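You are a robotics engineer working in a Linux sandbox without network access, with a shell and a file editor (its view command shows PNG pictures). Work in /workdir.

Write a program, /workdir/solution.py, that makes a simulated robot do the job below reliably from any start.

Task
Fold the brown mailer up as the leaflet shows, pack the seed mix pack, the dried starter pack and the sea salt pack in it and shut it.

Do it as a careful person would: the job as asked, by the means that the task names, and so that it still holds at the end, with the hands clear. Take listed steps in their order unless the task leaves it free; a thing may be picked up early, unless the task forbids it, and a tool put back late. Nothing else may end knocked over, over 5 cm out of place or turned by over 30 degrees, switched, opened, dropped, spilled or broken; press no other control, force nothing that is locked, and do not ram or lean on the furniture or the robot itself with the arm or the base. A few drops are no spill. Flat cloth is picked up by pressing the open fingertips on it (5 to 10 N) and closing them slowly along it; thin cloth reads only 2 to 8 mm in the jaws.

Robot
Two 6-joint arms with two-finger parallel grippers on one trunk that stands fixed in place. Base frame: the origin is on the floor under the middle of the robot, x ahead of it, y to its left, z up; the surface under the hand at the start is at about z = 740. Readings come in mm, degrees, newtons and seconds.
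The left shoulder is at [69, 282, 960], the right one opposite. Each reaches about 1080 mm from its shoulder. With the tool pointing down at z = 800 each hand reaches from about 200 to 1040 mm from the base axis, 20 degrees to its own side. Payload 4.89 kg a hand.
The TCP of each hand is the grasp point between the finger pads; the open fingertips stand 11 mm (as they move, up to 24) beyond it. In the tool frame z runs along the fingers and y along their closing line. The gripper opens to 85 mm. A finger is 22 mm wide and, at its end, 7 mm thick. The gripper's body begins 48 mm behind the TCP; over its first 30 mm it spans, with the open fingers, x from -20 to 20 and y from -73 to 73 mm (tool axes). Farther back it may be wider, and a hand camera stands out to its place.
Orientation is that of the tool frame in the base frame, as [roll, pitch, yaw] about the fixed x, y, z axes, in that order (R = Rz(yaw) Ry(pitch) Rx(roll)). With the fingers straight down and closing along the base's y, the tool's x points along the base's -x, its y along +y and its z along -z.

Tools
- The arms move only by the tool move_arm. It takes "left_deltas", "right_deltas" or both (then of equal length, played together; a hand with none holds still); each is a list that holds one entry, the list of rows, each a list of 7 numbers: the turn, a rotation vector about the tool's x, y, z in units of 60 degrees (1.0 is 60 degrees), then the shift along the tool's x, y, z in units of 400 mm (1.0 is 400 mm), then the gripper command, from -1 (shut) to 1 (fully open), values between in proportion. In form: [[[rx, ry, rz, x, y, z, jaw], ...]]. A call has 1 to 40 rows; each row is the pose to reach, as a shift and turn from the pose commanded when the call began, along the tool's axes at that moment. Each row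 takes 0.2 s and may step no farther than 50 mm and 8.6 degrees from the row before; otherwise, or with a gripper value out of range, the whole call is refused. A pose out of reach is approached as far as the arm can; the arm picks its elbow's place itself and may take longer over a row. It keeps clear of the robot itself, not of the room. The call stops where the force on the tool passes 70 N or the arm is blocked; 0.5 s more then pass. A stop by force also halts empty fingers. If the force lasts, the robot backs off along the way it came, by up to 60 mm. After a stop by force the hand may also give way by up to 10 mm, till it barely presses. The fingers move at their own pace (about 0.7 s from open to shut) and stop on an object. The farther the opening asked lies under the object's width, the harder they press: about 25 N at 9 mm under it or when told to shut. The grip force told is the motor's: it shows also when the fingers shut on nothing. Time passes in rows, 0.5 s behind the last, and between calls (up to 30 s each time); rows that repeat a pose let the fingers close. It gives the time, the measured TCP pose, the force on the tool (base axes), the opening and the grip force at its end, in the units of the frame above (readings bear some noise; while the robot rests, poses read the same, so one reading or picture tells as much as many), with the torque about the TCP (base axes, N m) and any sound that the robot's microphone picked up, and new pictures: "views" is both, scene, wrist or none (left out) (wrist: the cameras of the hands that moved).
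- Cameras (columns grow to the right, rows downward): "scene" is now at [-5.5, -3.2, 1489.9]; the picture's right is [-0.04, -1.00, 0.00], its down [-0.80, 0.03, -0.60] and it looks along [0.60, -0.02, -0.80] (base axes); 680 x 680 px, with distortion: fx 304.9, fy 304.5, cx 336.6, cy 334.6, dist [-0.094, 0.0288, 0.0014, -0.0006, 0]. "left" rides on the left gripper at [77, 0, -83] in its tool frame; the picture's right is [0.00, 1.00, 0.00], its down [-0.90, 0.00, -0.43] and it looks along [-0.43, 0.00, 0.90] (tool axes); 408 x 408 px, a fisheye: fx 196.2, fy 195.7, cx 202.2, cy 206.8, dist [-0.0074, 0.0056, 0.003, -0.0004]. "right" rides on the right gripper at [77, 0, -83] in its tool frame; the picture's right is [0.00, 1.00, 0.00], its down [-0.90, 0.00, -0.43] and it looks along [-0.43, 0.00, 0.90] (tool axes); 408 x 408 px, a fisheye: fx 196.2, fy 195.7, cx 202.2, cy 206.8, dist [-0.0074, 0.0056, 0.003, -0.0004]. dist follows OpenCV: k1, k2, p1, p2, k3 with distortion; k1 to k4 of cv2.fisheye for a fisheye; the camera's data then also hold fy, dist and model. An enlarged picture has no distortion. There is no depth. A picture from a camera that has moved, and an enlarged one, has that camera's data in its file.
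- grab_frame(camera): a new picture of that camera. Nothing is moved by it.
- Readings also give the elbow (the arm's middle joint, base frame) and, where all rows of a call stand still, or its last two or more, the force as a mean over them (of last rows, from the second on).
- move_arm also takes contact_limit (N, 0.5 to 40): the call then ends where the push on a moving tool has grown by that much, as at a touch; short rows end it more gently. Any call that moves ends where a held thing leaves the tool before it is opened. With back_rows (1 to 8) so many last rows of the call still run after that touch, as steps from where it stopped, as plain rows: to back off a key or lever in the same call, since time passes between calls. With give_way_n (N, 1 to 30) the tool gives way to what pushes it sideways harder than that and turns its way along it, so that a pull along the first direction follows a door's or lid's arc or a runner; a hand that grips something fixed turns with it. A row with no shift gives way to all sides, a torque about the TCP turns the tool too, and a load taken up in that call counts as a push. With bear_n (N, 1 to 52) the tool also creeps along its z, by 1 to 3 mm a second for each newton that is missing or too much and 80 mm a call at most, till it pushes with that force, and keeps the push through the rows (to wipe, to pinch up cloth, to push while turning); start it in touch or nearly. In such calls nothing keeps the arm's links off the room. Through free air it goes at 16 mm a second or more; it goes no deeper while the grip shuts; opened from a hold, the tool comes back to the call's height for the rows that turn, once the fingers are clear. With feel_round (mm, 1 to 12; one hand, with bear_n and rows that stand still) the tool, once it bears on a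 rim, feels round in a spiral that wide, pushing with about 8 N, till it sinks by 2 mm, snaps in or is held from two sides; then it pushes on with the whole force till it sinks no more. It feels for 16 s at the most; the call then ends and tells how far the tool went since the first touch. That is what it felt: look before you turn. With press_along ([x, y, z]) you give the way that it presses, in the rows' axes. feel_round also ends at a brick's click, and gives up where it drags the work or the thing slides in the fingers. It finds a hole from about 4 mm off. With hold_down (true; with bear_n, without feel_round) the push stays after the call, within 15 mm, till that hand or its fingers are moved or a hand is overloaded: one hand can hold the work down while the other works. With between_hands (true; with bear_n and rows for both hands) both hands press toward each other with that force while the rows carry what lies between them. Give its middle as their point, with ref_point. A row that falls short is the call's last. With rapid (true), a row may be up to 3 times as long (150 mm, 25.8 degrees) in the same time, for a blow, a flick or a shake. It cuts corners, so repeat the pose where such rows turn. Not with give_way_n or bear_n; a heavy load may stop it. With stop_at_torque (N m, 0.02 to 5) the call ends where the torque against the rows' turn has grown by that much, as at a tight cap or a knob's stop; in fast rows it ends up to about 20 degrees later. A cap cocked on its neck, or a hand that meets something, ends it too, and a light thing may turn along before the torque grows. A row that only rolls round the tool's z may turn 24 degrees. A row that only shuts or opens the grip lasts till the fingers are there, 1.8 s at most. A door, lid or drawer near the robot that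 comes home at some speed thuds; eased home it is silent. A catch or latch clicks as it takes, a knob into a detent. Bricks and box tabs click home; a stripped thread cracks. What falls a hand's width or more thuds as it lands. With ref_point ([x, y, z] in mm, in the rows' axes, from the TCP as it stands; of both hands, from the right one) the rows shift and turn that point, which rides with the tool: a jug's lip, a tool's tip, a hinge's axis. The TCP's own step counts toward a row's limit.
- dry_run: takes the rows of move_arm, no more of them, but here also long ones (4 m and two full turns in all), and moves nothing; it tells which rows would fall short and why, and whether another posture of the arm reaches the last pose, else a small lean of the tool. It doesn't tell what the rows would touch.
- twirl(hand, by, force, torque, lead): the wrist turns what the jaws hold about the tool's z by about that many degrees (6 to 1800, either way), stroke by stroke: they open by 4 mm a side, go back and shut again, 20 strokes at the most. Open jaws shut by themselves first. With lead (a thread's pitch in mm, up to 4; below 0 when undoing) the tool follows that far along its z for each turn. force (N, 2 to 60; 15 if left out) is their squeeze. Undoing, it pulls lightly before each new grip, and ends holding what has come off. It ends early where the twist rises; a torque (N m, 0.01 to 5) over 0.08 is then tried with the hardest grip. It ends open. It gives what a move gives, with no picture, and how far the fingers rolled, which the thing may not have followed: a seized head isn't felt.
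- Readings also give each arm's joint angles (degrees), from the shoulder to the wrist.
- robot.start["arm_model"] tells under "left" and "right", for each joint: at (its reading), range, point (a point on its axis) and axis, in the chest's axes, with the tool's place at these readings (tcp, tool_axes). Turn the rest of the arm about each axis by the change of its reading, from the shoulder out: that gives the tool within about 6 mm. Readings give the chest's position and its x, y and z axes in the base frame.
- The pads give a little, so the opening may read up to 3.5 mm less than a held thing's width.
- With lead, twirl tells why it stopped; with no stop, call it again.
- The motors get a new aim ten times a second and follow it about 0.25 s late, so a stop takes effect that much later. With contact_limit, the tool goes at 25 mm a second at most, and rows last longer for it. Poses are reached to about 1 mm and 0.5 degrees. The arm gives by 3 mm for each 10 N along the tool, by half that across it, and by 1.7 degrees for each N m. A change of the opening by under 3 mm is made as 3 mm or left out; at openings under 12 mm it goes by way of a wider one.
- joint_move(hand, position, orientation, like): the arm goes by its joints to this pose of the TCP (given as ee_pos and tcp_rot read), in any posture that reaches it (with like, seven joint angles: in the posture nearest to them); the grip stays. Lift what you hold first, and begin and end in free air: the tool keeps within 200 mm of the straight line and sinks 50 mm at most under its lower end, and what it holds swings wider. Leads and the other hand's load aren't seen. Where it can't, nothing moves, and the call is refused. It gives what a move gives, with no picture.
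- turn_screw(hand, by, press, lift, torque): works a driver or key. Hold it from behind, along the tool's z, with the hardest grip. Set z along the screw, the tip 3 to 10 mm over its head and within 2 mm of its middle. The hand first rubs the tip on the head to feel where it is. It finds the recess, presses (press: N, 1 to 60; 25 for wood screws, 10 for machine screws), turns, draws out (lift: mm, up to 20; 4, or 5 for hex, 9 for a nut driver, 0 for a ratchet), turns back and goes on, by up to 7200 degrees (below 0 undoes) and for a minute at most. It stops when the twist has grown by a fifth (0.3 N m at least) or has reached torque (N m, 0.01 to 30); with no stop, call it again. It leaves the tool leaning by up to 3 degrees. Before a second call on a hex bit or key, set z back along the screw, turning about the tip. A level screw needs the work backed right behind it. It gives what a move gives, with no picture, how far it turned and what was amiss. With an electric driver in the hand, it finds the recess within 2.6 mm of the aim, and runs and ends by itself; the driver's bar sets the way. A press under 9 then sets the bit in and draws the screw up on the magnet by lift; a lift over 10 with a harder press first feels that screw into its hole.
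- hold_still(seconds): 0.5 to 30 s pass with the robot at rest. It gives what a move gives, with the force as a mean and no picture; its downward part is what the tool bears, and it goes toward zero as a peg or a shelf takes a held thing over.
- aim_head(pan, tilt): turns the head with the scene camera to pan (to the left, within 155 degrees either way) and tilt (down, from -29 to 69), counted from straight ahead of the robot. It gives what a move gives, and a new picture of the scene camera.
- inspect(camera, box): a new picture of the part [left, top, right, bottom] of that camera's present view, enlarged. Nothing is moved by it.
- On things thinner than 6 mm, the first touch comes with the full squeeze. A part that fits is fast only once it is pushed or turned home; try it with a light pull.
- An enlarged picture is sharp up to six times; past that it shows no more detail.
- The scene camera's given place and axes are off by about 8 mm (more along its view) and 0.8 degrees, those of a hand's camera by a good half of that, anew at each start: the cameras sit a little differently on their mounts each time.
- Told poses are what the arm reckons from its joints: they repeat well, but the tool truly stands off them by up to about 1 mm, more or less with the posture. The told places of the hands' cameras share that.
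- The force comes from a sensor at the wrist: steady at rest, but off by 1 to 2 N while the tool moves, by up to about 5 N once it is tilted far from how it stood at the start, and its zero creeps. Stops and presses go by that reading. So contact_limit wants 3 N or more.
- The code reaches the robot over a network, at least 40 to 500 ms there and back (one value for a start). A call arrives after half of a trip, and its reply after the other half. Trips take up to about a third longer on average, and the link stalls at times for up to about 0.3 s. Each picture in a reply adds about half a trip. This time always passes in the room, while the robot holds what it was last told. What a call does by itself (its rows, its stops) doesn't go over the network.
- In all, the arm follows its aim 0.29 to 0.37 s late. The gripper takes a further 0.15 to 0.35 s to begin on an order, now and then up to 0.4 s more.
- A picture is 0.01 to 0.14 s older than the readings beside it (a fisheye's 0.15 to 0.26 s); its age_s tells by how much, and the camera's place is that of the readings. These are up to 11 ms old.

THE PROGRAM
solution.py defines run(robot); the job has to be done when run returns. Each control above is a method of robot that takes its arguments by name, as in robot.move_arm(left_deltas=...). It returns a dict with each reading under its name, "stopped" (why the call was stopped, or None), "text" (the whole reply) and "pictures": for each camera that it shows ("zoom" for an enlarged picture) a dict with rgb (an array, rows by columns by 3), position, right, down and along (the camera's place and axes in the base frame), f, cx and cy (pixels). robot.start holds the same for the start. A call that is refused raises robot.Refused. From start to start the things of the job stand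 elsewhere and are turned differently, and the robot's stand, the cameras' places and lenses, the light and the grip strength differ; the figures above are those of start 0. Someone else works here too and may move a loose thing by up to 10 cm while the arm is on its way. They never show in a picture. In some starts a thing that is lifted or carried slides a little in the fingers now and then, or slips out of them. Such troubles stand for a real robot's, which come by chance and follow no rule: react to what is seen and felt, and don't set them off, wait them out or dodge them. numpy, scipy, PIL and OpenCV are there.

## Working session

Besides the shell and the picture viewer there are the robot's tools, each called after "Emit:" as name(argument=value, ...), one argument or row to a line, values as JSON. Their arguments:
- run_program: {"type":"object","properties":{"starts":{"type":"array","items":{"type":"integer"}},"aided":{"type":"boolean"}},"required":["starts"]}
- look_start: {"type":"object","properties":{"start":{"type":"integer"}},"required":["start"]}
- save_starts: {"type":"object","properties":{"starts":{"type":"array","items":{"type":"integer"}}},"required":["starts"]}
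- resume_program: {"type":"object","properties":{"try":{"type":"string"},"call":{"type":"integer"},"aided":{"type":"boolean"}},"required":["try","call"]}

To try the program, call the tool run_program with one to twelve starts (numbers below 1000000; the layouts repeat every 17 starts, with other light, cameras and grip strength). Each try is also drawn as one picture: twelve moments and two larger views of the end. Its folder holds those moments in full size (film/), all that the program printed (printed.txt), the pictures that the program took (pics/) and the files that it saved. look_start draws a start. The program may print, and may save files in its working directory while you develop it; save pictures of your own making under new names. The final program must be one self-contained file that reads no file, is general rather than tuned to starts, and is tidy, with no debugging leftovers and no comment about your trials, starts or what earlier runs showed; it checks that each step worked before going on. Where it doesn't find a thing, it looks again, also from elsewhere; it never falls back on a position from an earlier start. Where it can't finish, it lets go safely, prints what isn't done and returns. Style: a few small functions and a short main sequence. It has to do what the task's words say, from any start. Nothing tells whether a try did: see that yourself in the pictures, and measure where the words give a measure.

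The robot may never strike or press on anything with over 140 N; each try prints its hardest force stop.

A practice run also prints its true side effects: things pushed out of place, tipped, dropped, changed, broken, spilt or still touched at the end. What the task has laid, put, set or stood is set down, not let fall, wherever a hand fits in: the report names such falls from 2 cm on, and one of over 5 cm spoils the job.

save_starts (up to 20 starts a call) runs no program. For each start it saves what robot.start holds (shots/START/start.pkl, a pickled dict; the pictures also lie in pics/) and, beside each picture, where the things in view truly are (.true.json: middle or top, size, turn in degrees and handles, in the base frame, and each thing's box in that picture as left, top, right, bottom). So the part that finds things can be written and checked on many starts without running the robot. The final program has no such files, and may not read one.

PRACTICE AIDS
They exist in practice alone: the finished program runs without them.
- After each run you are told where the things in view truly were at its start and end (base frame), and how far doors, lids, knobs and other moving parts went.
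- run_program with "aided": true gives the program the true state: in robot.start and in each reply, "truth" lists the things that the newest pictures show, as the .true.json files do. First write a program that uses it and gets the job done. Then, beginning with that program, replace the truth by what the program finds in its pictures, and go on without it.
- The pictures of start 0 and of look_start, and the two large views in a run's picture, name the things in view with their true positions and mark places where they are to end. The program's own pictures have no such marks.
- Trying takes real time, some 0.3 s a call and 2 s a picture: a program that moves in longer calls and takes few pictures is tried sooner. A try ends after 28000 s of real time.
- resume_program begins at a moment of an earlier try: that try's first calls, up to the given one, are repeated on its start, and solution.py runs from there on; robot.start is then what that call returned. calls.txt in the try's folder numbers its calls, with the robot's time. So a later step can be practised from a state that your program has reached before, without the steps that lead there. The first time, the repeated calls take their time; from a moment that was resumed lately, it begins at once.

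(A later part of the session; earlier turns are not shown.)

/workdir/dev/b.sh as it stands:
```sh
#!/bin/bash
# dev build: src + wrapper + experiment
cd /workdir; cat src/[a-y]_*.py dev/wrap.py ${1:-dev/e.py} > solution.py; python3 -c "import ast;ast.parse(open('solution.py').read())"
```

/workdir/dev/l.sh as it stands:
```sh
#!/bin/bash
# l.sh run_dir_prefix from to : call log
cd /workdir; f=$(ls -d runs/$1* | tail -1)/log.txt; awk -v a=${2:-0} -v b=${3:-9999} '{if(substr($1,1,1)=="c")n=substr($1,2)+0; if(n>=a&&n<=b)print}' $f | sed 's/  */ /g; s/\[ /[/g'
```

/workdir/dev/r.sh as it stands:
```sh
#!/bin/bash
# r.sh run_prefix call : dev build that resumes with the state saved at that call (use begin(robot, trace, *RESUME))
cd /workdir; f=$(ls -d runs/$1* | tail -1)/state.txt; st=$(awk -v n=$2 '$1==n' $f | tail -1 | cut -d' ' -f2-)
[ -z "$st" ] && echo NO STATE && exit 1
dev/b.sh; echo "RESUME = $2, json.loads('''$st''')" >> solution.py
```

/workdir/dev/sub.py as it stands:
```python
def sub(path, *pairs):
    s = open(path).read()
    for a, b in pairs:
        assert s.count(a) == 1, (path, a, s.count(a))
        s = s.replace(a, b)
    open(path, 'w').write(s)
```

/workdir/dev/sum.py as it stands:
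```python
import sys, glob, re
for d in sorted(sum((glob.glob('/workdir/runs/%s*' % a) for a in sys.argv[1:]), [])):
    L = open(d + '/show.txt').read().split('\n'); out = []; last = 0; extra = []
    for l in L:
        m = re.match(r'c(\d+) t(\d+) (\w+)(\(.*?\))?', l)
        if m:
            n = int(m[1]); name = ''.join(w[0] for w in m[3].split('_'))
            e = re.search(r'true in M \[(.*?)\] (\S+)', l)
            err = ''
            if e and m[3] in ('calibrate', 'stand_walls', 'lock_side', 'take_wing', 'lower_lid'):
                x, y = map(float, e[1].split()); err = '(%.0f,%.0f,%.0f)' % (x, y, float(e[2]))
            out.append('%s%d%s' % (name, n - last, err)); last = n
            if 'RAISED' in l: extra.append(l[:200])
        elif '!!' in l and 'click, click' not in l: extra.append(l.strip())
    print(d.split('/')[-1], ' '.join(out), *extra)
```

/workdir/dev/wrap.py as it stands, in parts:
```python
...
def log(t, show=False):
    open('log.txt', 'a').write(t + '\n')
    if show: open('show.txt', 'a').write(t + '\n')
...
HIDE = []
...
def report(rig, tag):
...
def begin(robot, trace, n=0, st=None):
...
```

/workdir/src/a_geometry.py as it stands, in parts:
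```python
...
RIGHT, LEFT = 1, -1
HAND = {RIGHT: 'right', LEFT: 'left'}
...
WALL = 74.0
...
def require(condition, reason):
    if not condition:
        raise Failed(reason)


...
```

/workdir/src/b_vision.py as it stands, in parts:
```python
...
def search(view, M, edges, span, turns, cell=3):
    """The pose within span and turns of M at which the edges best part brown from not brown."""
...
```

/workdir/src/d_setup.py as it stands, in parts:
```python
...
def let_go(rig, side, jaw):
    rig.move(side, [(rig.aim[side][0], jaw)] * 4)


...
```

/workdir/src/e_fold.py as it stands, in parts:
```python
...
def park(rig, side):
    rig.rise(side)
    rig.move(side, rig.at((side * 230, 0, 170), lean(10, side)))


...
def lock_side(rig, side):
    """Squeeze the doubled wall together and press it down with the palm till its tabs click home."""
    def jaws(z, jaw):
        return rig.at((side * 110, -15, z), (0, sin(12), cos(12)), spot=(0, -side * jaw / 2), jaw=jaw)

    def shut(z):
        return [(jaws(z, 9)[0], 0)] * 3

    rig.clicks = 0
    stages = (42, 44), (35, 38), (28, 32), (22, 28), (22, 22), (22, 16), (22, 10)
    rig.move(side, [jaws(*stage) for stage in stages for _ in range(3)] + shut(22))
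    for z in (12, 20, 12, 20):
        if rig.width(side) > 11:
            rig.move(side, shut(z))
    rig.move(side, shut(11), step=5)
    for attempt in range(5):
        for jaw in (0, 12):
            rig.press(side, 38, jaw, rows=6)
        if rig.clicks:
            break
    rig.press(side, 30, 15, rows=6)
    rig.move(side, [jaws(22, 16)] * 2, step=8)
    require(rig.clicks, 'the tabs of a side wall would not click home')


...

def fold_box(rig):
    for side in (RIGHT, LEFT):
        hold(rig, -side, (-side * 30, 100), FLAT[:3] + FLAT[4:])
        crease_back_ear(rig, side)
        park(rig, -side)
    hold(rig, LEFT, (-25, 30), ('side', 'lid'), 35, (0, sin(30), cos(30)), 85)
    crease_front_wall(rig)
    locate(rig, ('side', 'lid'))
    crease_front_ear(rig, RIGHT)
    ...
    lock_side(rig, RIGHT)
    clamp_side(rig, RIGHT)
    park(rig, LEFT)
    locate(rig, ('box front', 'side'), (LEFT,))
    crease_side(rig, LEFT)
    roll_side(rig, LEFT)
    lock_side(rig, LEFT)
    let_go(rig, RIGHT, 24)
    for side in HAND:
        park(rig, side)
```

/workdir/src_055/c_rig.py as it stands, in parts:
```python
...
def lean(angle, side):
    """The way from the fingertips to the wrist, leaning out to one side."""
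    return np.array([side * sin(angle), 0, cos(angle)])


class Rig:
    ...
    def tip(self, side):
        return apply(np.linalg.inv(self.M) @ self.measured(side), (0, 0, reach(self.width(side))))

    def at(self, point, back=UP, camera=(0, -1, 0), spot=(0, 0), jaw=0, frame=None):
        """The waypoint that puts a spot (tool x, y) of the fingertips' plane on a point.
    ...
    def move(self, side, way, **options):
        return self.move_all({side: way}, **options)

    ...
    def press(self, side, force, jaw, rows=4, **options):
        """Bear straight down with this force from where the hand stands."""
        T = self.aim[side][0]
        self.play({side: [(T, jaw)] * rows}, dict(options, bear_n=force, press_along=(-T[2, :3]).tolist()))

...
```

```bash
cd /workdir; cp -r src src_060; cat > dev/lock.py <<'EOF'
import glob,re,sys
for d in sorted(sum((glob.glob('/workdir/runs/%s*' % a) for a in sys.argv[1:]), [])):
    L=open(d+'/log.txt').read().split('\n'); out=[]; on=False
    for i,l in enumerate(L):
        if 'roll_side' in l: on=True; out.append('| '+' '.join(re.findall(r'(?:%s)=\d+'%('RIW|RWT' if '(1,' in l else 'LIW|LWT'),l)))
        elif 'lock_side' in l: on=False
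        elif on and '!!' in l: out.append('*'*l.count('click'))
        elif on and ' at [' in l:
            z=float(re.search(r' at \[.*?(\S+)\s*\]',l)[1]); w=float(re.search(r' w(\S+)',l)[1])
            out.append('%s%.0f/%.1f'%('b' if 'bear' in l else '',z,w))
    if out: print(d.split('_')[-1][5:],' '.join(out))
EOF
python3 dev/lock.py 055 056 057 060; python3 dev/sum.py 060 | cut -c1-100;  for d in runs/060*; do grep -h "card" $d/show.txt | awk '{printf "%s%s ", substr($2,1,1), $NF}'; echo; done; grep -h "force on the tool changed" runs/060*/log.txt | grep -c "cont=25"
```

```text
10 | RIW=109 RWT=16 22/9.1 21/9.1 b21/9.1 b6/12.9 b5/9.4 ** b4/11.2 b4/15.7 11/15.0 | LIW=104 LWT=20 22/9.1 22/9.1 b21/9.1 b6/12.9 b6/9.4 ** b4/13.3 b4/16.1 11/16.1
3 | RIW=63 RWT=60 36/38.4 22/9.6 22/9.6 b18/9.6 b6/13.3 b6/10.5 ** b5/13.3 b5/15.2 9/15.2 | LIW=50 LWT=72 24/9.3 ** 20/9.6 b8/9.3 b4/12.4 b4/15.5 10/15.5
7 | RIW=105 RWT=19 21/9.2 21/9.6 b15/9.6 b6/12.8 b6/10.0 b5/12.0 ** b4/9.6 b4/13.2 b4/16.0 9/16.0 | LIW=42 LWT=80 23/9.6 ** 20/9.6 b15/9.2 b5/12.8 b4/16.0 10/15.6
11 | RIW=109 RWT=16 27/30.3 23/9.6 23/9.6 b18/9.6 b6/12.9 b5/9.9 b4/11.7 ** b4/9.6 b4/12.3 b4/15.9 10/15.6 | LIW=105 LWT=19 23/9.3 22/9.3 b22/9.3 b6/12.3 b5/9.3 ** b4/13.2 b4/16.5 9/15.9
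14 | RIW=80 RWT=45 22/10.4 19/9.6 b8/9.6 b7/12.4 b6/11.2 b7/12.4 b6/9.6 ** b5/12.4 b5/15.6 11/15.2 | LIW=93 LWT=31 22/9.2 20/9.2 b11/9.2 b6/12.8 b6/10.8 b6/12.0 b5/9.2 ** b4/12.8 b4/16.0 11/15.6
15 | RIW=88 RWT=37 23/10.1 23/9.4 b23/9.4 b6/12.9 b6/9.4 b5/11.9 ** b5/10.1 b5/11.2 b4/15.0 9/15.0 | LIW=97 LWT=26 22/9.1 21/9.1 b21/9.1 b6/12.2 b5/9.4 ** b4/13.3 b4/16.4 10/16.4
5 | RIW=104 RWT=21 30/30.7 22/9.6 20/9.6 b9/9.6 b6/12.5 b6/9.6 ** b4/12.5 b5/15.1 10/15.1 | LIW=47 LWT=74 28/33.1 ** 22/9.6 22/9.6 b20/9.6 b4/13.6 b4/16.5 10/15.7
6 | RIW=108 RWT=16 25/27.6 20/21.6 20/10.0 19/9.6 b8/9.6 b6/12.4 b6/10.0 ** b5/12.0 b5/15.2 10/15.2 | LIW=46 LWT=77 23/9.2 ** 21/9.2 b8/9.2 b4/13.2 b5/15.6 9/14.8
8 | RIW=107 RWT=17 21/9.7 20/9.7 b19/9.7 b6/12.4 b4/9.7 ** b4/12.9 b4/16.1 11/15.6 | LIW=106 LWT=19 21/9.2 21/9.2 b21/9.2 b6/12.4 b6/9.2 ** b4/12.9 b4/16.1 11/16.1
0 | RIW=109 RWT=15 23/18.0 18/10.8 17/9.6 b8/9.6 b6/12.7 b6/11.3 b6/12.0 b5/9.6 ** b4/12.5 b4/15.6 9/15.6 | LIW=44 LWT=77 24/9.1 ** 20/9.6 b6/9.1 b4/12.7 b4/16.1 10/15.6
1 | RIW=66 RWT=58 22/9.6 22/9.2 b22/9.6 b6/12.5 b6/9.9 ** b4/11.9 b4/15.2 10/15.2 | LIW=106 LWT=18 29/33.3 22/9.2 21/9.2 b21/9.2 b6/11.9 b5/9.2 ** b4/12.5 b4/15.5 11/15.2
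16 | RIW=109 RWT=15 21/9.7 20/9.7 b8/9.7 b6/12.7 b6/11.9 b6/12.4 b6/9.7 ** b4/12.7 b4/15.9 10/15.7 | LIW=102 LWT=22 22/9.2 20/9.2 b8/9.2 b6/12.4 ** b5/9.2 b4/13.2 b4/16.5 9/15.9
9 | RIW=88 RWT=38 30/26.5 24/20.0 21/9.7 21/9.7 b20/9.7 b7/13.2 b6/10.0 ** b5/12.7 b4/16.5 11/15.9 | LIW=66 LWT=56 22/9.2 22/9.2 b16/9.2 b6/12.7 b5/11.1 b6/12.4 b5/10.8 b6/12.7 b5/10.5 ** b4/13.2 b4/14.3 10/17.3
13 | RIW=109 RWT=16 22/28.9 22/9.6 22/9.6 b15/9.6 b6/10.9 b6/10.4 ** b5/12.7 b5/16.1 10/15.6 | LIW=47 LWT=75 23/9.1 ** 18/9.1 b11/9.1 b4/12.7 b4/16.1 10/15.6
19 | RIW=102 RWT=22 24/9.3 24/9.3 b24/9.3 b6/12.4 b6/9.6 ** b4/12.1 b4/15.2 10/15.2 | LIW=37 LWT=84 29/30.4 24/9.3 24/9.3 ** b23/9.6 b5/12.4 b4/15.5 10/15.2
23 | RIW=109 RWT=16 23/24.0 22/9.2 22/9.2 b19/9.2 b7/12.7 b6/9.7 ** b5/11.9 b5/15.1 10/15.1 | LIW=42 LWT=80 28/32.7 23/9.7 ** 17/9.2 b17/9.2 b5/12.4 b4/15.7 11/15.7
29 | RIW=92 RWT=34 21/9.2 21/9.2 b20/9.2 b6/12.9 b5/9.7 ** b4/12.9 b4/16.1 11/15.6 | LIW=40 LWT=81 43/44.9 29/32.9 22/25.5 24/9.2 ** 20/9.2 b20/9.2 b5/12.9 b4/16.1 11/15.6
32 | RIW=112 RWT=14 22/9.3 22/9.3 b22/9.3 b7/12.5 b7/9.9 ** b5/12.5 b5/15.7 11/15.7 | LIW=43 LWT=78 24/9.3 24/9.3 b23/9.3 ** b5/12.8 b5/15.9 11/15.7
060_start13 c19(-0,0,-0) s1 mr20 pm26 c19(0,-0,0) cbe19 cbe23 cfw21 cfe8 cfe15 cs23 sw15(-0,0,-0) rs
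060_start19 c19(-0,1,-0) s1 mr20 pm44 c19(1,-1,-0) cbe19 cbe22 cfw20 cfe8 cfe16 cs22 sw15(0,-0,-0) r
060_start23 c19(-0,-1,0) s1 mr22 pm32 c19(-1,0,0) cbe20 cbe21 cfw21 cfe8 cfe15 cs23 sw15(-1,0,-0) rs
060_start29 c19(-1,1,-0) s1 mr35 pm8 c19(-1,1,-0) cbe32 cbe22 cfw22 cfe8 cfe15 cs23 sw15(-2,2,-1) rs
060_start32 c19(1,-1,-1) s1 mr20 pm44 c19(-2,-0,-0) cbe19 cbe21 cfw21 cfe8 cfe15 cs24 sw16(-2,-0,-1)
s0.02 s0.02 s0.06 r0.07 l0.06 s0.01 s0.01 l0.00 r-0.00 
s0.04 s0.04 s0.06 r0.06 l0.06 s0.02 s0.00 l-0.00 r-0.01 
s0.04 s0.03 s0.05 r0.08 l0.08 s0.02 s0.01 l-0.01 r0.00 
s0.46 s0.03 s0.03 s0.06 r0.06 l0.06 s0.01 s0.01 l0.00 r0.00 
s0.05 s0.04 s0.04 r0.07 l0.06 s0.02 s0.00 l0.00 r-0.00 
0
```

```bash
cd /workdir; python3 - <<'EOF'
import sys; sys.path.insert(0,'dev')
from sub import sub
sub('src/e_fold.py',
('''    for attempt in range(5):
        for jaw in (0, 12):
            rig.press(side, 38, jaw, rows=6)
        if rig.clicks:
            break
''', '''    for force in (38, 38, 22, 38, 22, 38, 12, 38):
        rig.press(side, force, 0, rows=6)
        rig.press(side, 38, 12, rows=6)
        if rig.clicks >= 2:
            break
'''),
('''def fold_box(rig):''', '''def level_side(rig, side):
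    """Press the inner edge of a locked wall right down, and check that it stands at its height."""
    def finger(z):
        return rig.at((side * 100, -10, z), lean(12, -side), (side, 0, 0))

    rig.move(side, [finger(160), finger(86)])
    rig.move(side, finger(68), step=3, contact_limit=4)
    rig.press(side, 22, 0)
    require(abs(rig.tip(side)[2] - WALL) < 5, 'a side wall does not stand as it should')
    park(rig, side)


def fold_box(rig):'''),
('''    for side in HAND:
        park(rig, side)
''', '''    for side in HAND:
        park(rig, side)
    for side in HAND:
        level_side(rig, side)
'''))
EOF
cat > dev/e.py <<'EOF'
def go(robot):
    rig = begin(robot, 'lock_side level_side', *RESUME)
    HIDE.append('ear')
    lock_side(rig, LEFT)
    let_go(rig, RIGHT, 24)
    for side in HAND: park(rig, side)
    report(rig, 'free')
    for side in HAND: level_side(rig, side)
    print(open('show.txt').read())
EOF
grep "roll_side(-1" runs/057_start9/show.txt | cut -c1-10; dev/r.sh 057_start9 $(grep "roll_side(-1" runs/057_start9/show.txt | cut -d' ' -f1 | tr -d c)
```

```text
c276 t510 
```

Emit:
resume_program(
  try="057_start9",
  call=276,
  aided=true,
)

```text
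start 9: the program ran to its end; ended at 563 s after 26 calls; force stops 0; side effects: none; picture: runs/061_start9/film.png
truly, at the start (base frame, mm): brown mailer middle [609.0, 0.0, 741.0], turned -113.0 degrees; seed mix pack middle [714.0, 338.0, 748.0], turned -177.0 degrees; brown mailer inside top [612.0, -1.0, 743.0], turned -113.0 degrees; dried starter pack middle [519.0, 232.0, 748.0], turned 26.0 degrees; sea salt pack middle [565.0, -388.0, 748.0], turned -137.0 degrees; brown mailer left inner wall middle [694.0, 204.0, 741.0], turned to 0.0 degrees (shut 90.0, open 0.0); brown mailer left wall top middle [679.0, 169.0, 741.0], turned to 0.0 degrees (shut 90.0, open 0.0); brown mailer right inner wall middle [524.0, -204.0, 741.0], turned to 0.0 degrees (shut 90.0, open 0.0); brown mailer left outer wall middle [664.0, 133.0, 741.0], turned to 0.0 degrees (shut 90.0, open 0.0); brown mailer left front ear middle [570.0, 161.0, 741.0], turned to -0.0 degrees (shut 90.0, open 0.0); brown mailer right wall top middle [538.0, -169.0, 741.0], turned to 0.0 degrees (shut 90.0, open 0.0); brown mailer right outer wall middle [553.0, -133.0, 741.0], turned to 0.0 degrees (shut 90.0, open 0.0); brown mailer right back ear middle [648.0, -161.0, 741.0], turned to 0.0 degrees (shut 90.0, open 0.0); brown mailer left back ear middle [751.0, 86.0, 741.0], turned to 0.0 degrees (shut 90.0, open 0.0); brown mailer right front ear middle [467.0, -86.0, 741.0], turned to -0.0 degrees (shut 90.0, open 0.0); brown mailer right lid wing middle [744.0, -190.0, 741.0], turned to 0.0 degrees (shut 90.0, open 0.0)
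truly, at the end (base frame, mm): brown mailer middle [495.0, 2.0, 741.0], turned -91.0 degrees; seed mix pack middle [707.0, 370.0, 748.0], turned 180.0 degrees; brown mailer inside top [499.0, 2.0, 743.0], turned -91.0 degrees; dried starter pack middle [572.0, 370.0, 748.0], turned 0.0 degrees; sea salt pack middle [565.0, -388.0, 748.0], turned -137.0 degrees; brown mailer right lid wing middle [561.0, -122.0, 875.0], turned to -0.2 degrees (shut 90.0, open 0.0); brown mailer left lid wing middle [564.0, 125.0, 875.0], turned to -0.0 degrees (shut 90.0, open 0.0); brown mailer right wall top middle [494.0, -103.0, 812.0], turned to 93.0 degrees (shut 90.0, open 0.0); brown mailer left wall top middle [496.0, 107.0, 812.0], turned to 93.0 degrees (shut 90.0, open 0.0); brown mailer right outer wall middle [494.0, -107.0, 777.0], turned to 89.6 degrees (shut 90.0, open 0.0); brown mailer left outer wall middle [496.0, 110.0, 777.0], turned to 89.6 degrees (shut 90.0, open 0.0); brown mailer right inner wall middle [494.0, -99.0, 777.0], turned to 86.4 degrees (shut 90.0, open 0.0); brown mailer right back ear middle [530.0, -104.0, 776.0], turned to 89.6 degrees (shut 90.0, open 0.0); brown mailer left inner wall middle [496.0, 103.0, 777.0], turned to 86.4 degrees (shut 90.0, open 0.0); brown mailer left front ear middle [461.0, 107.0, 776.0], turned to 89.6 degrees (shut 90.0, open 0.0); brown mailer left back ear middle [532.0, 107.0, 776.0], turned to 89.6 degrees (shut 90.0, open 0.0)
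truly, parts that move: brown mailer left inner wall turns from 90 (shut) to 0 (open) degrees: 0 at the start, 0 to 119.2 on the way, 86.4 at the end; brown mailer left wall top turns from 90 (shut) to 0 (open) degrees: 0 at the start, -0.1 to 94.1 on the way, 93 at the end; brown mailer right inner wall turns from 90 (shut) to 0 (open) degrees: 0 at the start, 0 to 122.5 on the way, 86.4 at the end; brown mailer left outer wall turns from 90 (shut) to 0 (open) degrees: 0 at the start, 0 to 90.4 on the way, 89.6 at the end; brown mailer left front ear turns from 90 (shut) to 0 (open) degrees: -0 at the start, -9.1 to 170.8 on the way, 89.6 at the end; brown mailer right wall top turns from 90 (shut) to 0 (open) degrees: 0 at the start, -0.8 to 93.6 on the way, 93 at the end; brown mailer right outer wall turns from 90 (shut) to 0 (open) degrees: 0 at the start, 0 to 93 on the way, 89.6 at the end; brown mailer right back ear turns from 90 (shut) to 0 (open) degrees: 0 at the start, 0 to 172 on the way, 89.6 at the end
   !! c281 heard: click, click
c284 t530 lock_side(-1,) true in M [-0.4 -2.7] -0.5 tilt 0 |LIW=93 LOW=90 LWT=86 RIW=94 ROW=90 RWT=86 tabr(101.5,0.9) tabl(100.3,0.9)
c290 t539 free true in M [-0.3 -0.7] -1.7 tilt 0 |LIW=93 LOW=90 LWT=86 RIW=94 ROW=90 RWT=85 tabr(100.3,1.0) tabl(100.4,0.9)
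c296 t551 level_side(1,) true in M [-0.3 -0.7] -1.7 tilt 0 |LIW=93 LOW=90 LWT=86 RIW=86 ROW=90 RWT=93 tabr(100.2,0.0) tabl(100.4,0.9)
c302 t562 level_side(-1,) true in M [-0.3 -0.7] -1.7 tilt 0 |LIW=86 LOW=90 LWT=93 RIW=86 ROW=90 RWT=93 tabr(100.2,0.0) tabl(100.2,0.0)

DONE
```

```bash
cd /workdir; dev/l.sh 061 | cut -c1-120 | grep -E "bear|cont"
```

```text
c280 t525 l n6 bear=38 goal [-105.5 -14.9 11.2] at [-105.5 -14.4 13.9] w9.2 F[-3. -5.5 36. ] 
c281 t527 l n6 bear=38 goal [-105.5 -14.4 13.9] at [-104. -12.7 4.6] w12.4 F[-0.2 -5.8 37. ] 
c282 t529 l n6 bear=30 goal [-104. -12.7 4.6] at [-104. -12.3 4.5] w15.7 F[0.7 -2.6 28.7] 
c292 t545 r n6 cont=4 goal [100. -10. 68.] at [99.7 -10. 74.2] w0.0 F[-0.2 -0.7 1.3] the force on the tool changed by as
c293 t546 r n4 bear=22 goal [99.7 -10. 74.2] at [98.8 -10.2 72.7] w0.0 F[-1.3 -4.9 18.9] 
c298 t556 l n6 cont=4 goal [-100. -10. 68.] at [-99.9 -9.6 73.8] w0.0 F[-0. -0.6 1.5] the force on the tool changed by a
c299 t558 l n4 bear=22 goal [-99.9 -9.6 73.8] at [-98.6 -9.8 72.3] w0.0 F[0. -4.3 19.8] 
```

```bash
cd /workdir && ls && ls dev src runs | head -150 && wc -l src/*.py
```

```text
dev
geo.py
pics
runs
shots
sol_054.py
solution.py
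src
src_053
src_055
src_060
start0
dev:
b.sh
base.py
e.py
e1.py
e2.py
e3.py
e4.py
e5.py
e_all.py
f.sh
kin.py
l.sh
lock.py
mk.sh
o2.py
ortho.py
p.sh
r.sh
s.sh
sheet.py
steps.py
steps2.py
steps2_ok.py
steps_old1.py
sub.py
sum.py
t1.py
t2.py
t3.py
t4.py
v.sh
wrap.py
x.py

runs:
002_start0
003_start0
004_start0
005_start4
006_start4
007_start4
008_start12
009_start12
010_start12
011_start12
012_start12
013_start12
014_start12
015_start12
016_start12
017_start12
018_start12
019_start12
020_start12
021_start12
022_start12
023_start12
024_start12
025_start12
026_start12
027_start12
028_start12
029_start12
030_start12
031_start12
032_start12
033_start12
034_start12
035_start12
036_start12
037_start12
038_start12
039_start12
040_start12
041_start12
042_start12
043_start12
044_start12
045_start2
045_start5
045_start8
046_start12
046_start2
047_start2
048_start2
049_start2
050_start2
051_start2
052_start2
053_start2
054_start4
055_start10
055_start3
055_start7
056_start11
056_start14
056_start15
056_start5
056_start6
056_start8
057_start0
057_start1
057_start13
057_start16
057_start9
058_start13
059_start13
060_start13
060_start19
060_start23
060_start29
060_start32
061_start9

src:
a_geometry.py
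b_vision.py
c_rig.py
d_setup.py
e_fold.py
f_pack.py
g_lid.py
z_main.py
   98 src/a_geometry.py
  171 src/b_vision.py
  117 src/c_rig.py
  206 src/d_setup.py
  231 src/e_fold.py
   48 src/f_pack.py
  120 src/g_lid.py
   35 src/z_main.py
 1026 total
```

```bash
cd /workdir && cat src/a_geometry.py src/b_vision.py
```

```text
"""Fold the brown mailer, pack the three packs in it and shut it.

Lengths are in mm, angles in degrees. Most moves are given in the mailer's frame: its origin is
the middle of the mailer's floor on the table, x points to the right, y to the lid and z up.
A side is +1 (right) or -1 (left), for the mailer's halves and for the hands alike.
"""
from contextlib import suppress

import cv2
import numpy as np
from scipy.optimize import least_squares
from scipy.spatial.transform import Rotation

RIGHT, LEFT = 1, -1
HAND = {RIGHT: 'right', LEFT: 'left'}
UP = np.array([0.0, 0.0, 1.0])
TABLE = 740.0
CARD = 2.7
WALL = 74.0

# The right half of the mailer's outline, anticlockwise: (height, corners). The left half mirrors it.
OUTLINE = {
    'front wall': (CARD, [(14, -135), (103, -135)]),
    'front ear': (CARD, [(107, -133.5), (140, -131), (164, -118), (164, -71)]),
    'side': (CARD, [(186, -62), (255, -58), (255, -46), (258, -44), (258, -24), (255, -22),
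                    (255, 22), (258, 24), (258, 44), (255, 46), (255, 58), (186, 62)]),
    'back ear': (CARD, [(164, 71), (164, 118), (140, 131), (125, 132)]),
    'lid': (CARD, [(125, 150), (140, 165), (158, 191), (158, 231), (97, 253), (91, 268), (91, 305),
                   (88, 314), (81, 321), (72, 324.5), (0, 324.5)]),
    'box front': (WALL, [(0, -66.7), (100, -66.7)]),
    'box side': (WALL, [(109.4, -60), (109.4, 40)]),
}
FLAT = ('front wall', 'front ear', 'side', 'back ear', 'lid')
FOLDED = ('box front', 'box side')

# name: (colour channel of its rim, length, width)
PACKS = {'seed mix': (1, 90, 55), 'dried starter': (0, 85, 55), 'sea salt': (2, 80, 50)}


class Failed(Exception):
    """A step did not work and cannot be put right."""


def require(condition, reason):
    if not condition:
        raise Failed(reason)


# ---------------------------------------------------------------- geometry

def sin(angle):
    return np.sin(np.radians(angle))


def cos(angle):
    return np.cos(np.radians(angle))


def unit(v):
    return np.asarray(v, float) / np.linalg.norm(v)


def rot(axis, angle):
    return Rotation.from_rotvec(unit(axis) * np.radians(angle)).as_matrix()


def pose(R, p):
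    T = np.eye(4)
    T[:3, :3], T[:3, 3] = R, p
    return T


def on_table(x, y, yaw):
    return pose(rot(UP, yaw), (x, y, TABLE))


def yaw_of(T):
    return np.degrees(np.arctan2(T[1, 0], T[0, 0]))


def apply(T, points):
    return np.asarray(points, float) @ T[:3, :3].T + T[:3, 3]


def turn_between(A, B):
    return Rotation.from_matrix(A[:3, :3].T @ B[:3, :3]).as_rotvec()


def gap(A, B):
    """Distance and angle between two poses."""
    return np.linalg.norm(A[:3, 3] - B[:3, 3]), np.degrees(np.linalg.norm(turn_between(A, B)))


def blend(A, B, part):
    R = A[:3, :3] @ Rotation.from_rotvec(part * turn_between(A, B)).as_matrix()
    return pose(R, A[:3, 3] + part * (B[:3, 3] - A[:3, 3]))


# ---------------------------------------------------------------- vision

class View:
    """A picture with its camera. fix corrects the camera's place on its mount."""

    def __init__(self, picture, camera, mount, fixes):
        self.picture, self.camera, self.fixes = picture, camera, fixes
        self.eye = np.array(picture['position'], float)
        self.mount = pose(mount, self.eye)
        rgb = cv2.GaussianBlur(picture['rgb'].astype(np.float32), (0, 0), 0.7)
        self.log = np.log(rgb + 8)
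        self.tint = rgb[..., 0] - rgb[..., 2]
        self.brown = self.log[..., 0] - self.log[..., 2]

    def project(self, points, fix=None):
        c, fix = self.picture, self.fixes[self.camera] if fix is None else fix
        error = pose(Rotation.from_rotvec(fix[3:], degrees=True).as_matrix(), fix[:3])
        points = apply(self.mount @ error @ np.linalg.inv(self.mount), points) - self.eye
        x, y, z = (points @ np.array(c[axis]) for axis in ('right', 'down', 'along'))
        d = c.get('dist', np.zeros(5))
        if c.get('model') == 'fisheye':
            r = np.hypot(x, y) + 1e-9
            a = np.arctan2(r, z)
            k = a * (1 + d[0] * a**2 + d[1] * a**4 + d[2] * a**6 + d[3] * a**8) / r
            x, y = k * x, k * y
        else:
            x, y = x / z, y / z
            r = x * x + y * y
            k = 1 + d[0] * r + d[1] * r**2 + d[4] * r**3
            x, y = (k * x + 2 * d[2] * x * y + d[3] * (r + 2 * x * x),
                    k * y + 2 * d[3] * x * y + d[2] * (r + 2 * y * y))
        return np.stack([c['f'] * x + c['cx'], c.get('fy', c['f']) * y + c['cy']], -1)

    def grey(self):
        """The colour that grey things have in this picture."""
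        lit = self.log.mean(2) > np.log(70)
        return np.median(self.log[lit & (self.brown < np.percentile(self.brown[lit], 40))], 0)

    def sample(self, image, points):
        """The image's values at an array (rows, columns, 3) of points; NaN outside the picture."""
        pixels = self.project(points).astype(np.float32)
        return cv2.remap(image, pixels, None, cv2.INTER_LINEAR, borderValue=[np.nan] * 3)


def grid(x, y, z):
    return np.stack(np.broadcast_arrays(x[:, None], y[None, :], z), -1).astype(float)


def outline(parts, sides=(LEFT, RIGHT), step=6):
    """Points along the named parts of the outline, with their outward normals."""
    points, normals = [], []
    for side in sides:
        for height, corners in (OUTLINE[part] for part in parts):
            for a, b in zip(np.array(corners[:-1], float), np.array(corners[1:], float)):
                count = int(np.linalg.norm(b - a) / step)
                for x, y in a + np.outer(np.arange(count) + 0.5, b - a) / max(count, 1):
                    points.append((side * x, y, height))
                    normals.append(unit((side * (b - a)[1], (a - b)[0], 0)))
    return np.array(points), np.array(normals)


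def silhouette(view, M, edges):
    """The edges in the base frame: of a face that the camera sees, its foot meets the table."""
    points, normals = apply(M, edges[0]), edges[1] @ M[:3, :3].T
    points[np.sum((view.eye - points) * normals, 1) > 0, 2] = TABLE
    return points, normals


def search(view, M, edges, span, turns, cell=3):
    """The pose within span and turns of M at which the edges best part brown from not brown."""
    steps = int(span / cell)
    half = steps + int(450 / cell)
    axis = np.arange(-half, half + 1) * cell
    brown = view.sample(view.brown, grid(M[0, 3] + axis, M[1, 3] + axis, TABLE))
    brown = np.nan_to_num(np.clip(brown - np.nanpercentile(brown, 30), 0.1, 0.4), nan=0.1)
    best = -np.inf, M
    for turn in turns:
        points, normals = silhouette(view, M @ pose(rot(UP, turn), 0), edges)
        points = view.eye + (points - view.eye) * ((view.eye[2] - TABLE) / (view.eye[2] - points[:, 2:]))
        score = np.zeros((2 * steps + 1,) * 2, np.float32)
        for sign in (1, -1):
            cells = np.round((points - sign * 6 * normals - M[:3, 3]) / cell).astype(int) + half - steps
            for i, j, _ in cells:
                score += sign * brown[i:i + 2 * steps + 1, j:j + 2 * steps + 1]
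        if score.max() > best[0]:
            shift = (np.array(np.unravel_index(score.argmax(), score.shape)) - steps) * cell
            best = score.max(), on_table(*(M[:2, 3] + shift), yaw_of(M) + turn)
    return best[1]


def edge_offsets(view, M, edges, span):
    """How far outside each edge point the brown really ends; NaN where it does not end near it."""
    points, normals = silhouette(view, M, edges)
    pixel = 1 / np.median(np.linalg.norm(view.project(points + normals) - view.project(points), axis=1))
    step = max(pixel, 0.8) / 2
    count = int(span / step) + 9
    along = np.arange(-count, count + 1) * step
    rays = points[:, None] + along[:, None] * normals[:, None]
    brown, tint = view.sample(view.brown, rays), view.sample(view.tint, rays)
    offsets = np.full(len(points), np.nan)
    for i in np.flatnonzero(np.isfinite(brown).all(1)):
        k = np.argmax(np.convolve(tint[i], np.sign(np.arange(-8, 9)), 'valid'))
        near = tint[i, k:k + 17]
        if 0.25 < brown[i, k] - brown[i, k + 16] < 0.9 and 0 < k < len(along) - 17:
            offsets[i] = along[k] + step * (np.sum((near - near[-1]) / (near[0] - near[-1])) - 0.5)
    return offsets


def fit(views, M, edges, calibrate=False):
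    """Refine M on the edges, and the cameras' places too if asked. Also gives the share that fits."""
    fixes = views[0].fixes
    cameras = sorted({view.camera for view in views}) if calibrate else []
    for span in (24, 16, 8, 4, 4) if calibrate else (10, 5, 3):
        seen = []
        for view in views:
            offsets = edge_offsets(view, M, edges, span)
            found = np.isfinite(offsets)
            points, normals = (a[found] for a in silhouette(view, M, edges))
            moved = points + offsets[found, None] * normals
            pixels = view.project(moved)
            across = (view.project(moved + np.cross(normals, UP)) - pixels)[:, ::-1] * (1, -1)
            across /= np.sum(across * (view.project(moved + normals) - pixels), 1, keepdims=True)
            seen.append((view, apply(np.linalg.inv(M), points), pixels, across))

        def misfit(p):
            trial = dict(zip(cameras, p[3:].reshape(-1, 6)))
            T = on_table(*p[:3])
            rows = [np.sum((view.project(apply(T, points), trial.get(view.camera)) - pixels) * across, 1)
                    for view, points, pixels, across in seen]
            return np.concatenate(rows + [0.01 * (p - start)[:3]] + [f / (8, 8, 8, 1, 1, 1) for f in trial.values()])

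        start = np.concatenate([M[:2, 3], [yaw_of(M)], *(fixes[camera] for camera in cameras)])
        p = least_squares(misfit, start, loss='cauchy', f_scale=span / 4).x
        M = on_table(*p[:3])
        fixes.update(zip(cameras, p[3:].reshape(-1, 6)))
    return M, np.mean([np.abs(edge_offsets(view, M, edges, 4)) < 2.5 for view in views])


def card_at(view, M, point):
    """Whether the picture shows brown card at this point of the mailer's frame."""
    patch, grey = np.arange(-5.0, 6, 2.5), view.grey()
    brown = view.sample(view.brown, apply(M, grid(patch, patch, 0) + point))
    return np.nanmedian(brown) > grey[0] - grey[2] + 0.3


def find_table_edge(view):
    """The x of the table's front edge: the first step in brightness that runs right across."""
    x = np.arange(680.0, 250, -1)
    light = view.sample(view.log.mean(2), grid(x, np.arange(-450.0, 450, 5), TABLE))
    step = np.abs(np.nanmedian(light[:-6] - light[6:], 1))
    first = np.argmax(step > 0.08)
    return x[first + np.argmax(step[first:first + 10]) + 3] if first else None


def find_pack(view, name, x, y):
    """A pack's pose (x along its length) in the area x by y, from its coloured rim; or None."""
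    channel, length, width = PACKS[name]
    x, y = np.arange(*x, 1.5), np.arange(*y, 1.5)
    colour = view.sample(view.log, grid(x, y, TABLE + 9))
    colour = np.nan_to_num(colour - view.grey())
    rim = colour[..., channel] - np.delete(colour, channel, 2).max(2) > (0.42, 0.17, 0.2)[channel]
    rim = cv2.morphologyEx(rim.astype(np.uint8), cv2.MORPH_CLOSE, np.ones((9, 9)))
    best = 22, None
    for contour in cv2.findContours(rim, cv2.RETR_EXTERNAL, cv2.CHAIN_APPROX_SIMPLE)[0]:
        (j, i), sides, angle = cv2.minAreaRect(contour)
        error = np.hypot(1.5 * max(sides) - length - 4, 1.5 * min(sides) - width - 4)
        if error < best[0]:
            best = error, on_table(x[0] + 1.5 * i, y[0] + 1.5 * j, 90 * (sides[0] > sides[1]) - angle)
    return best[1]
```

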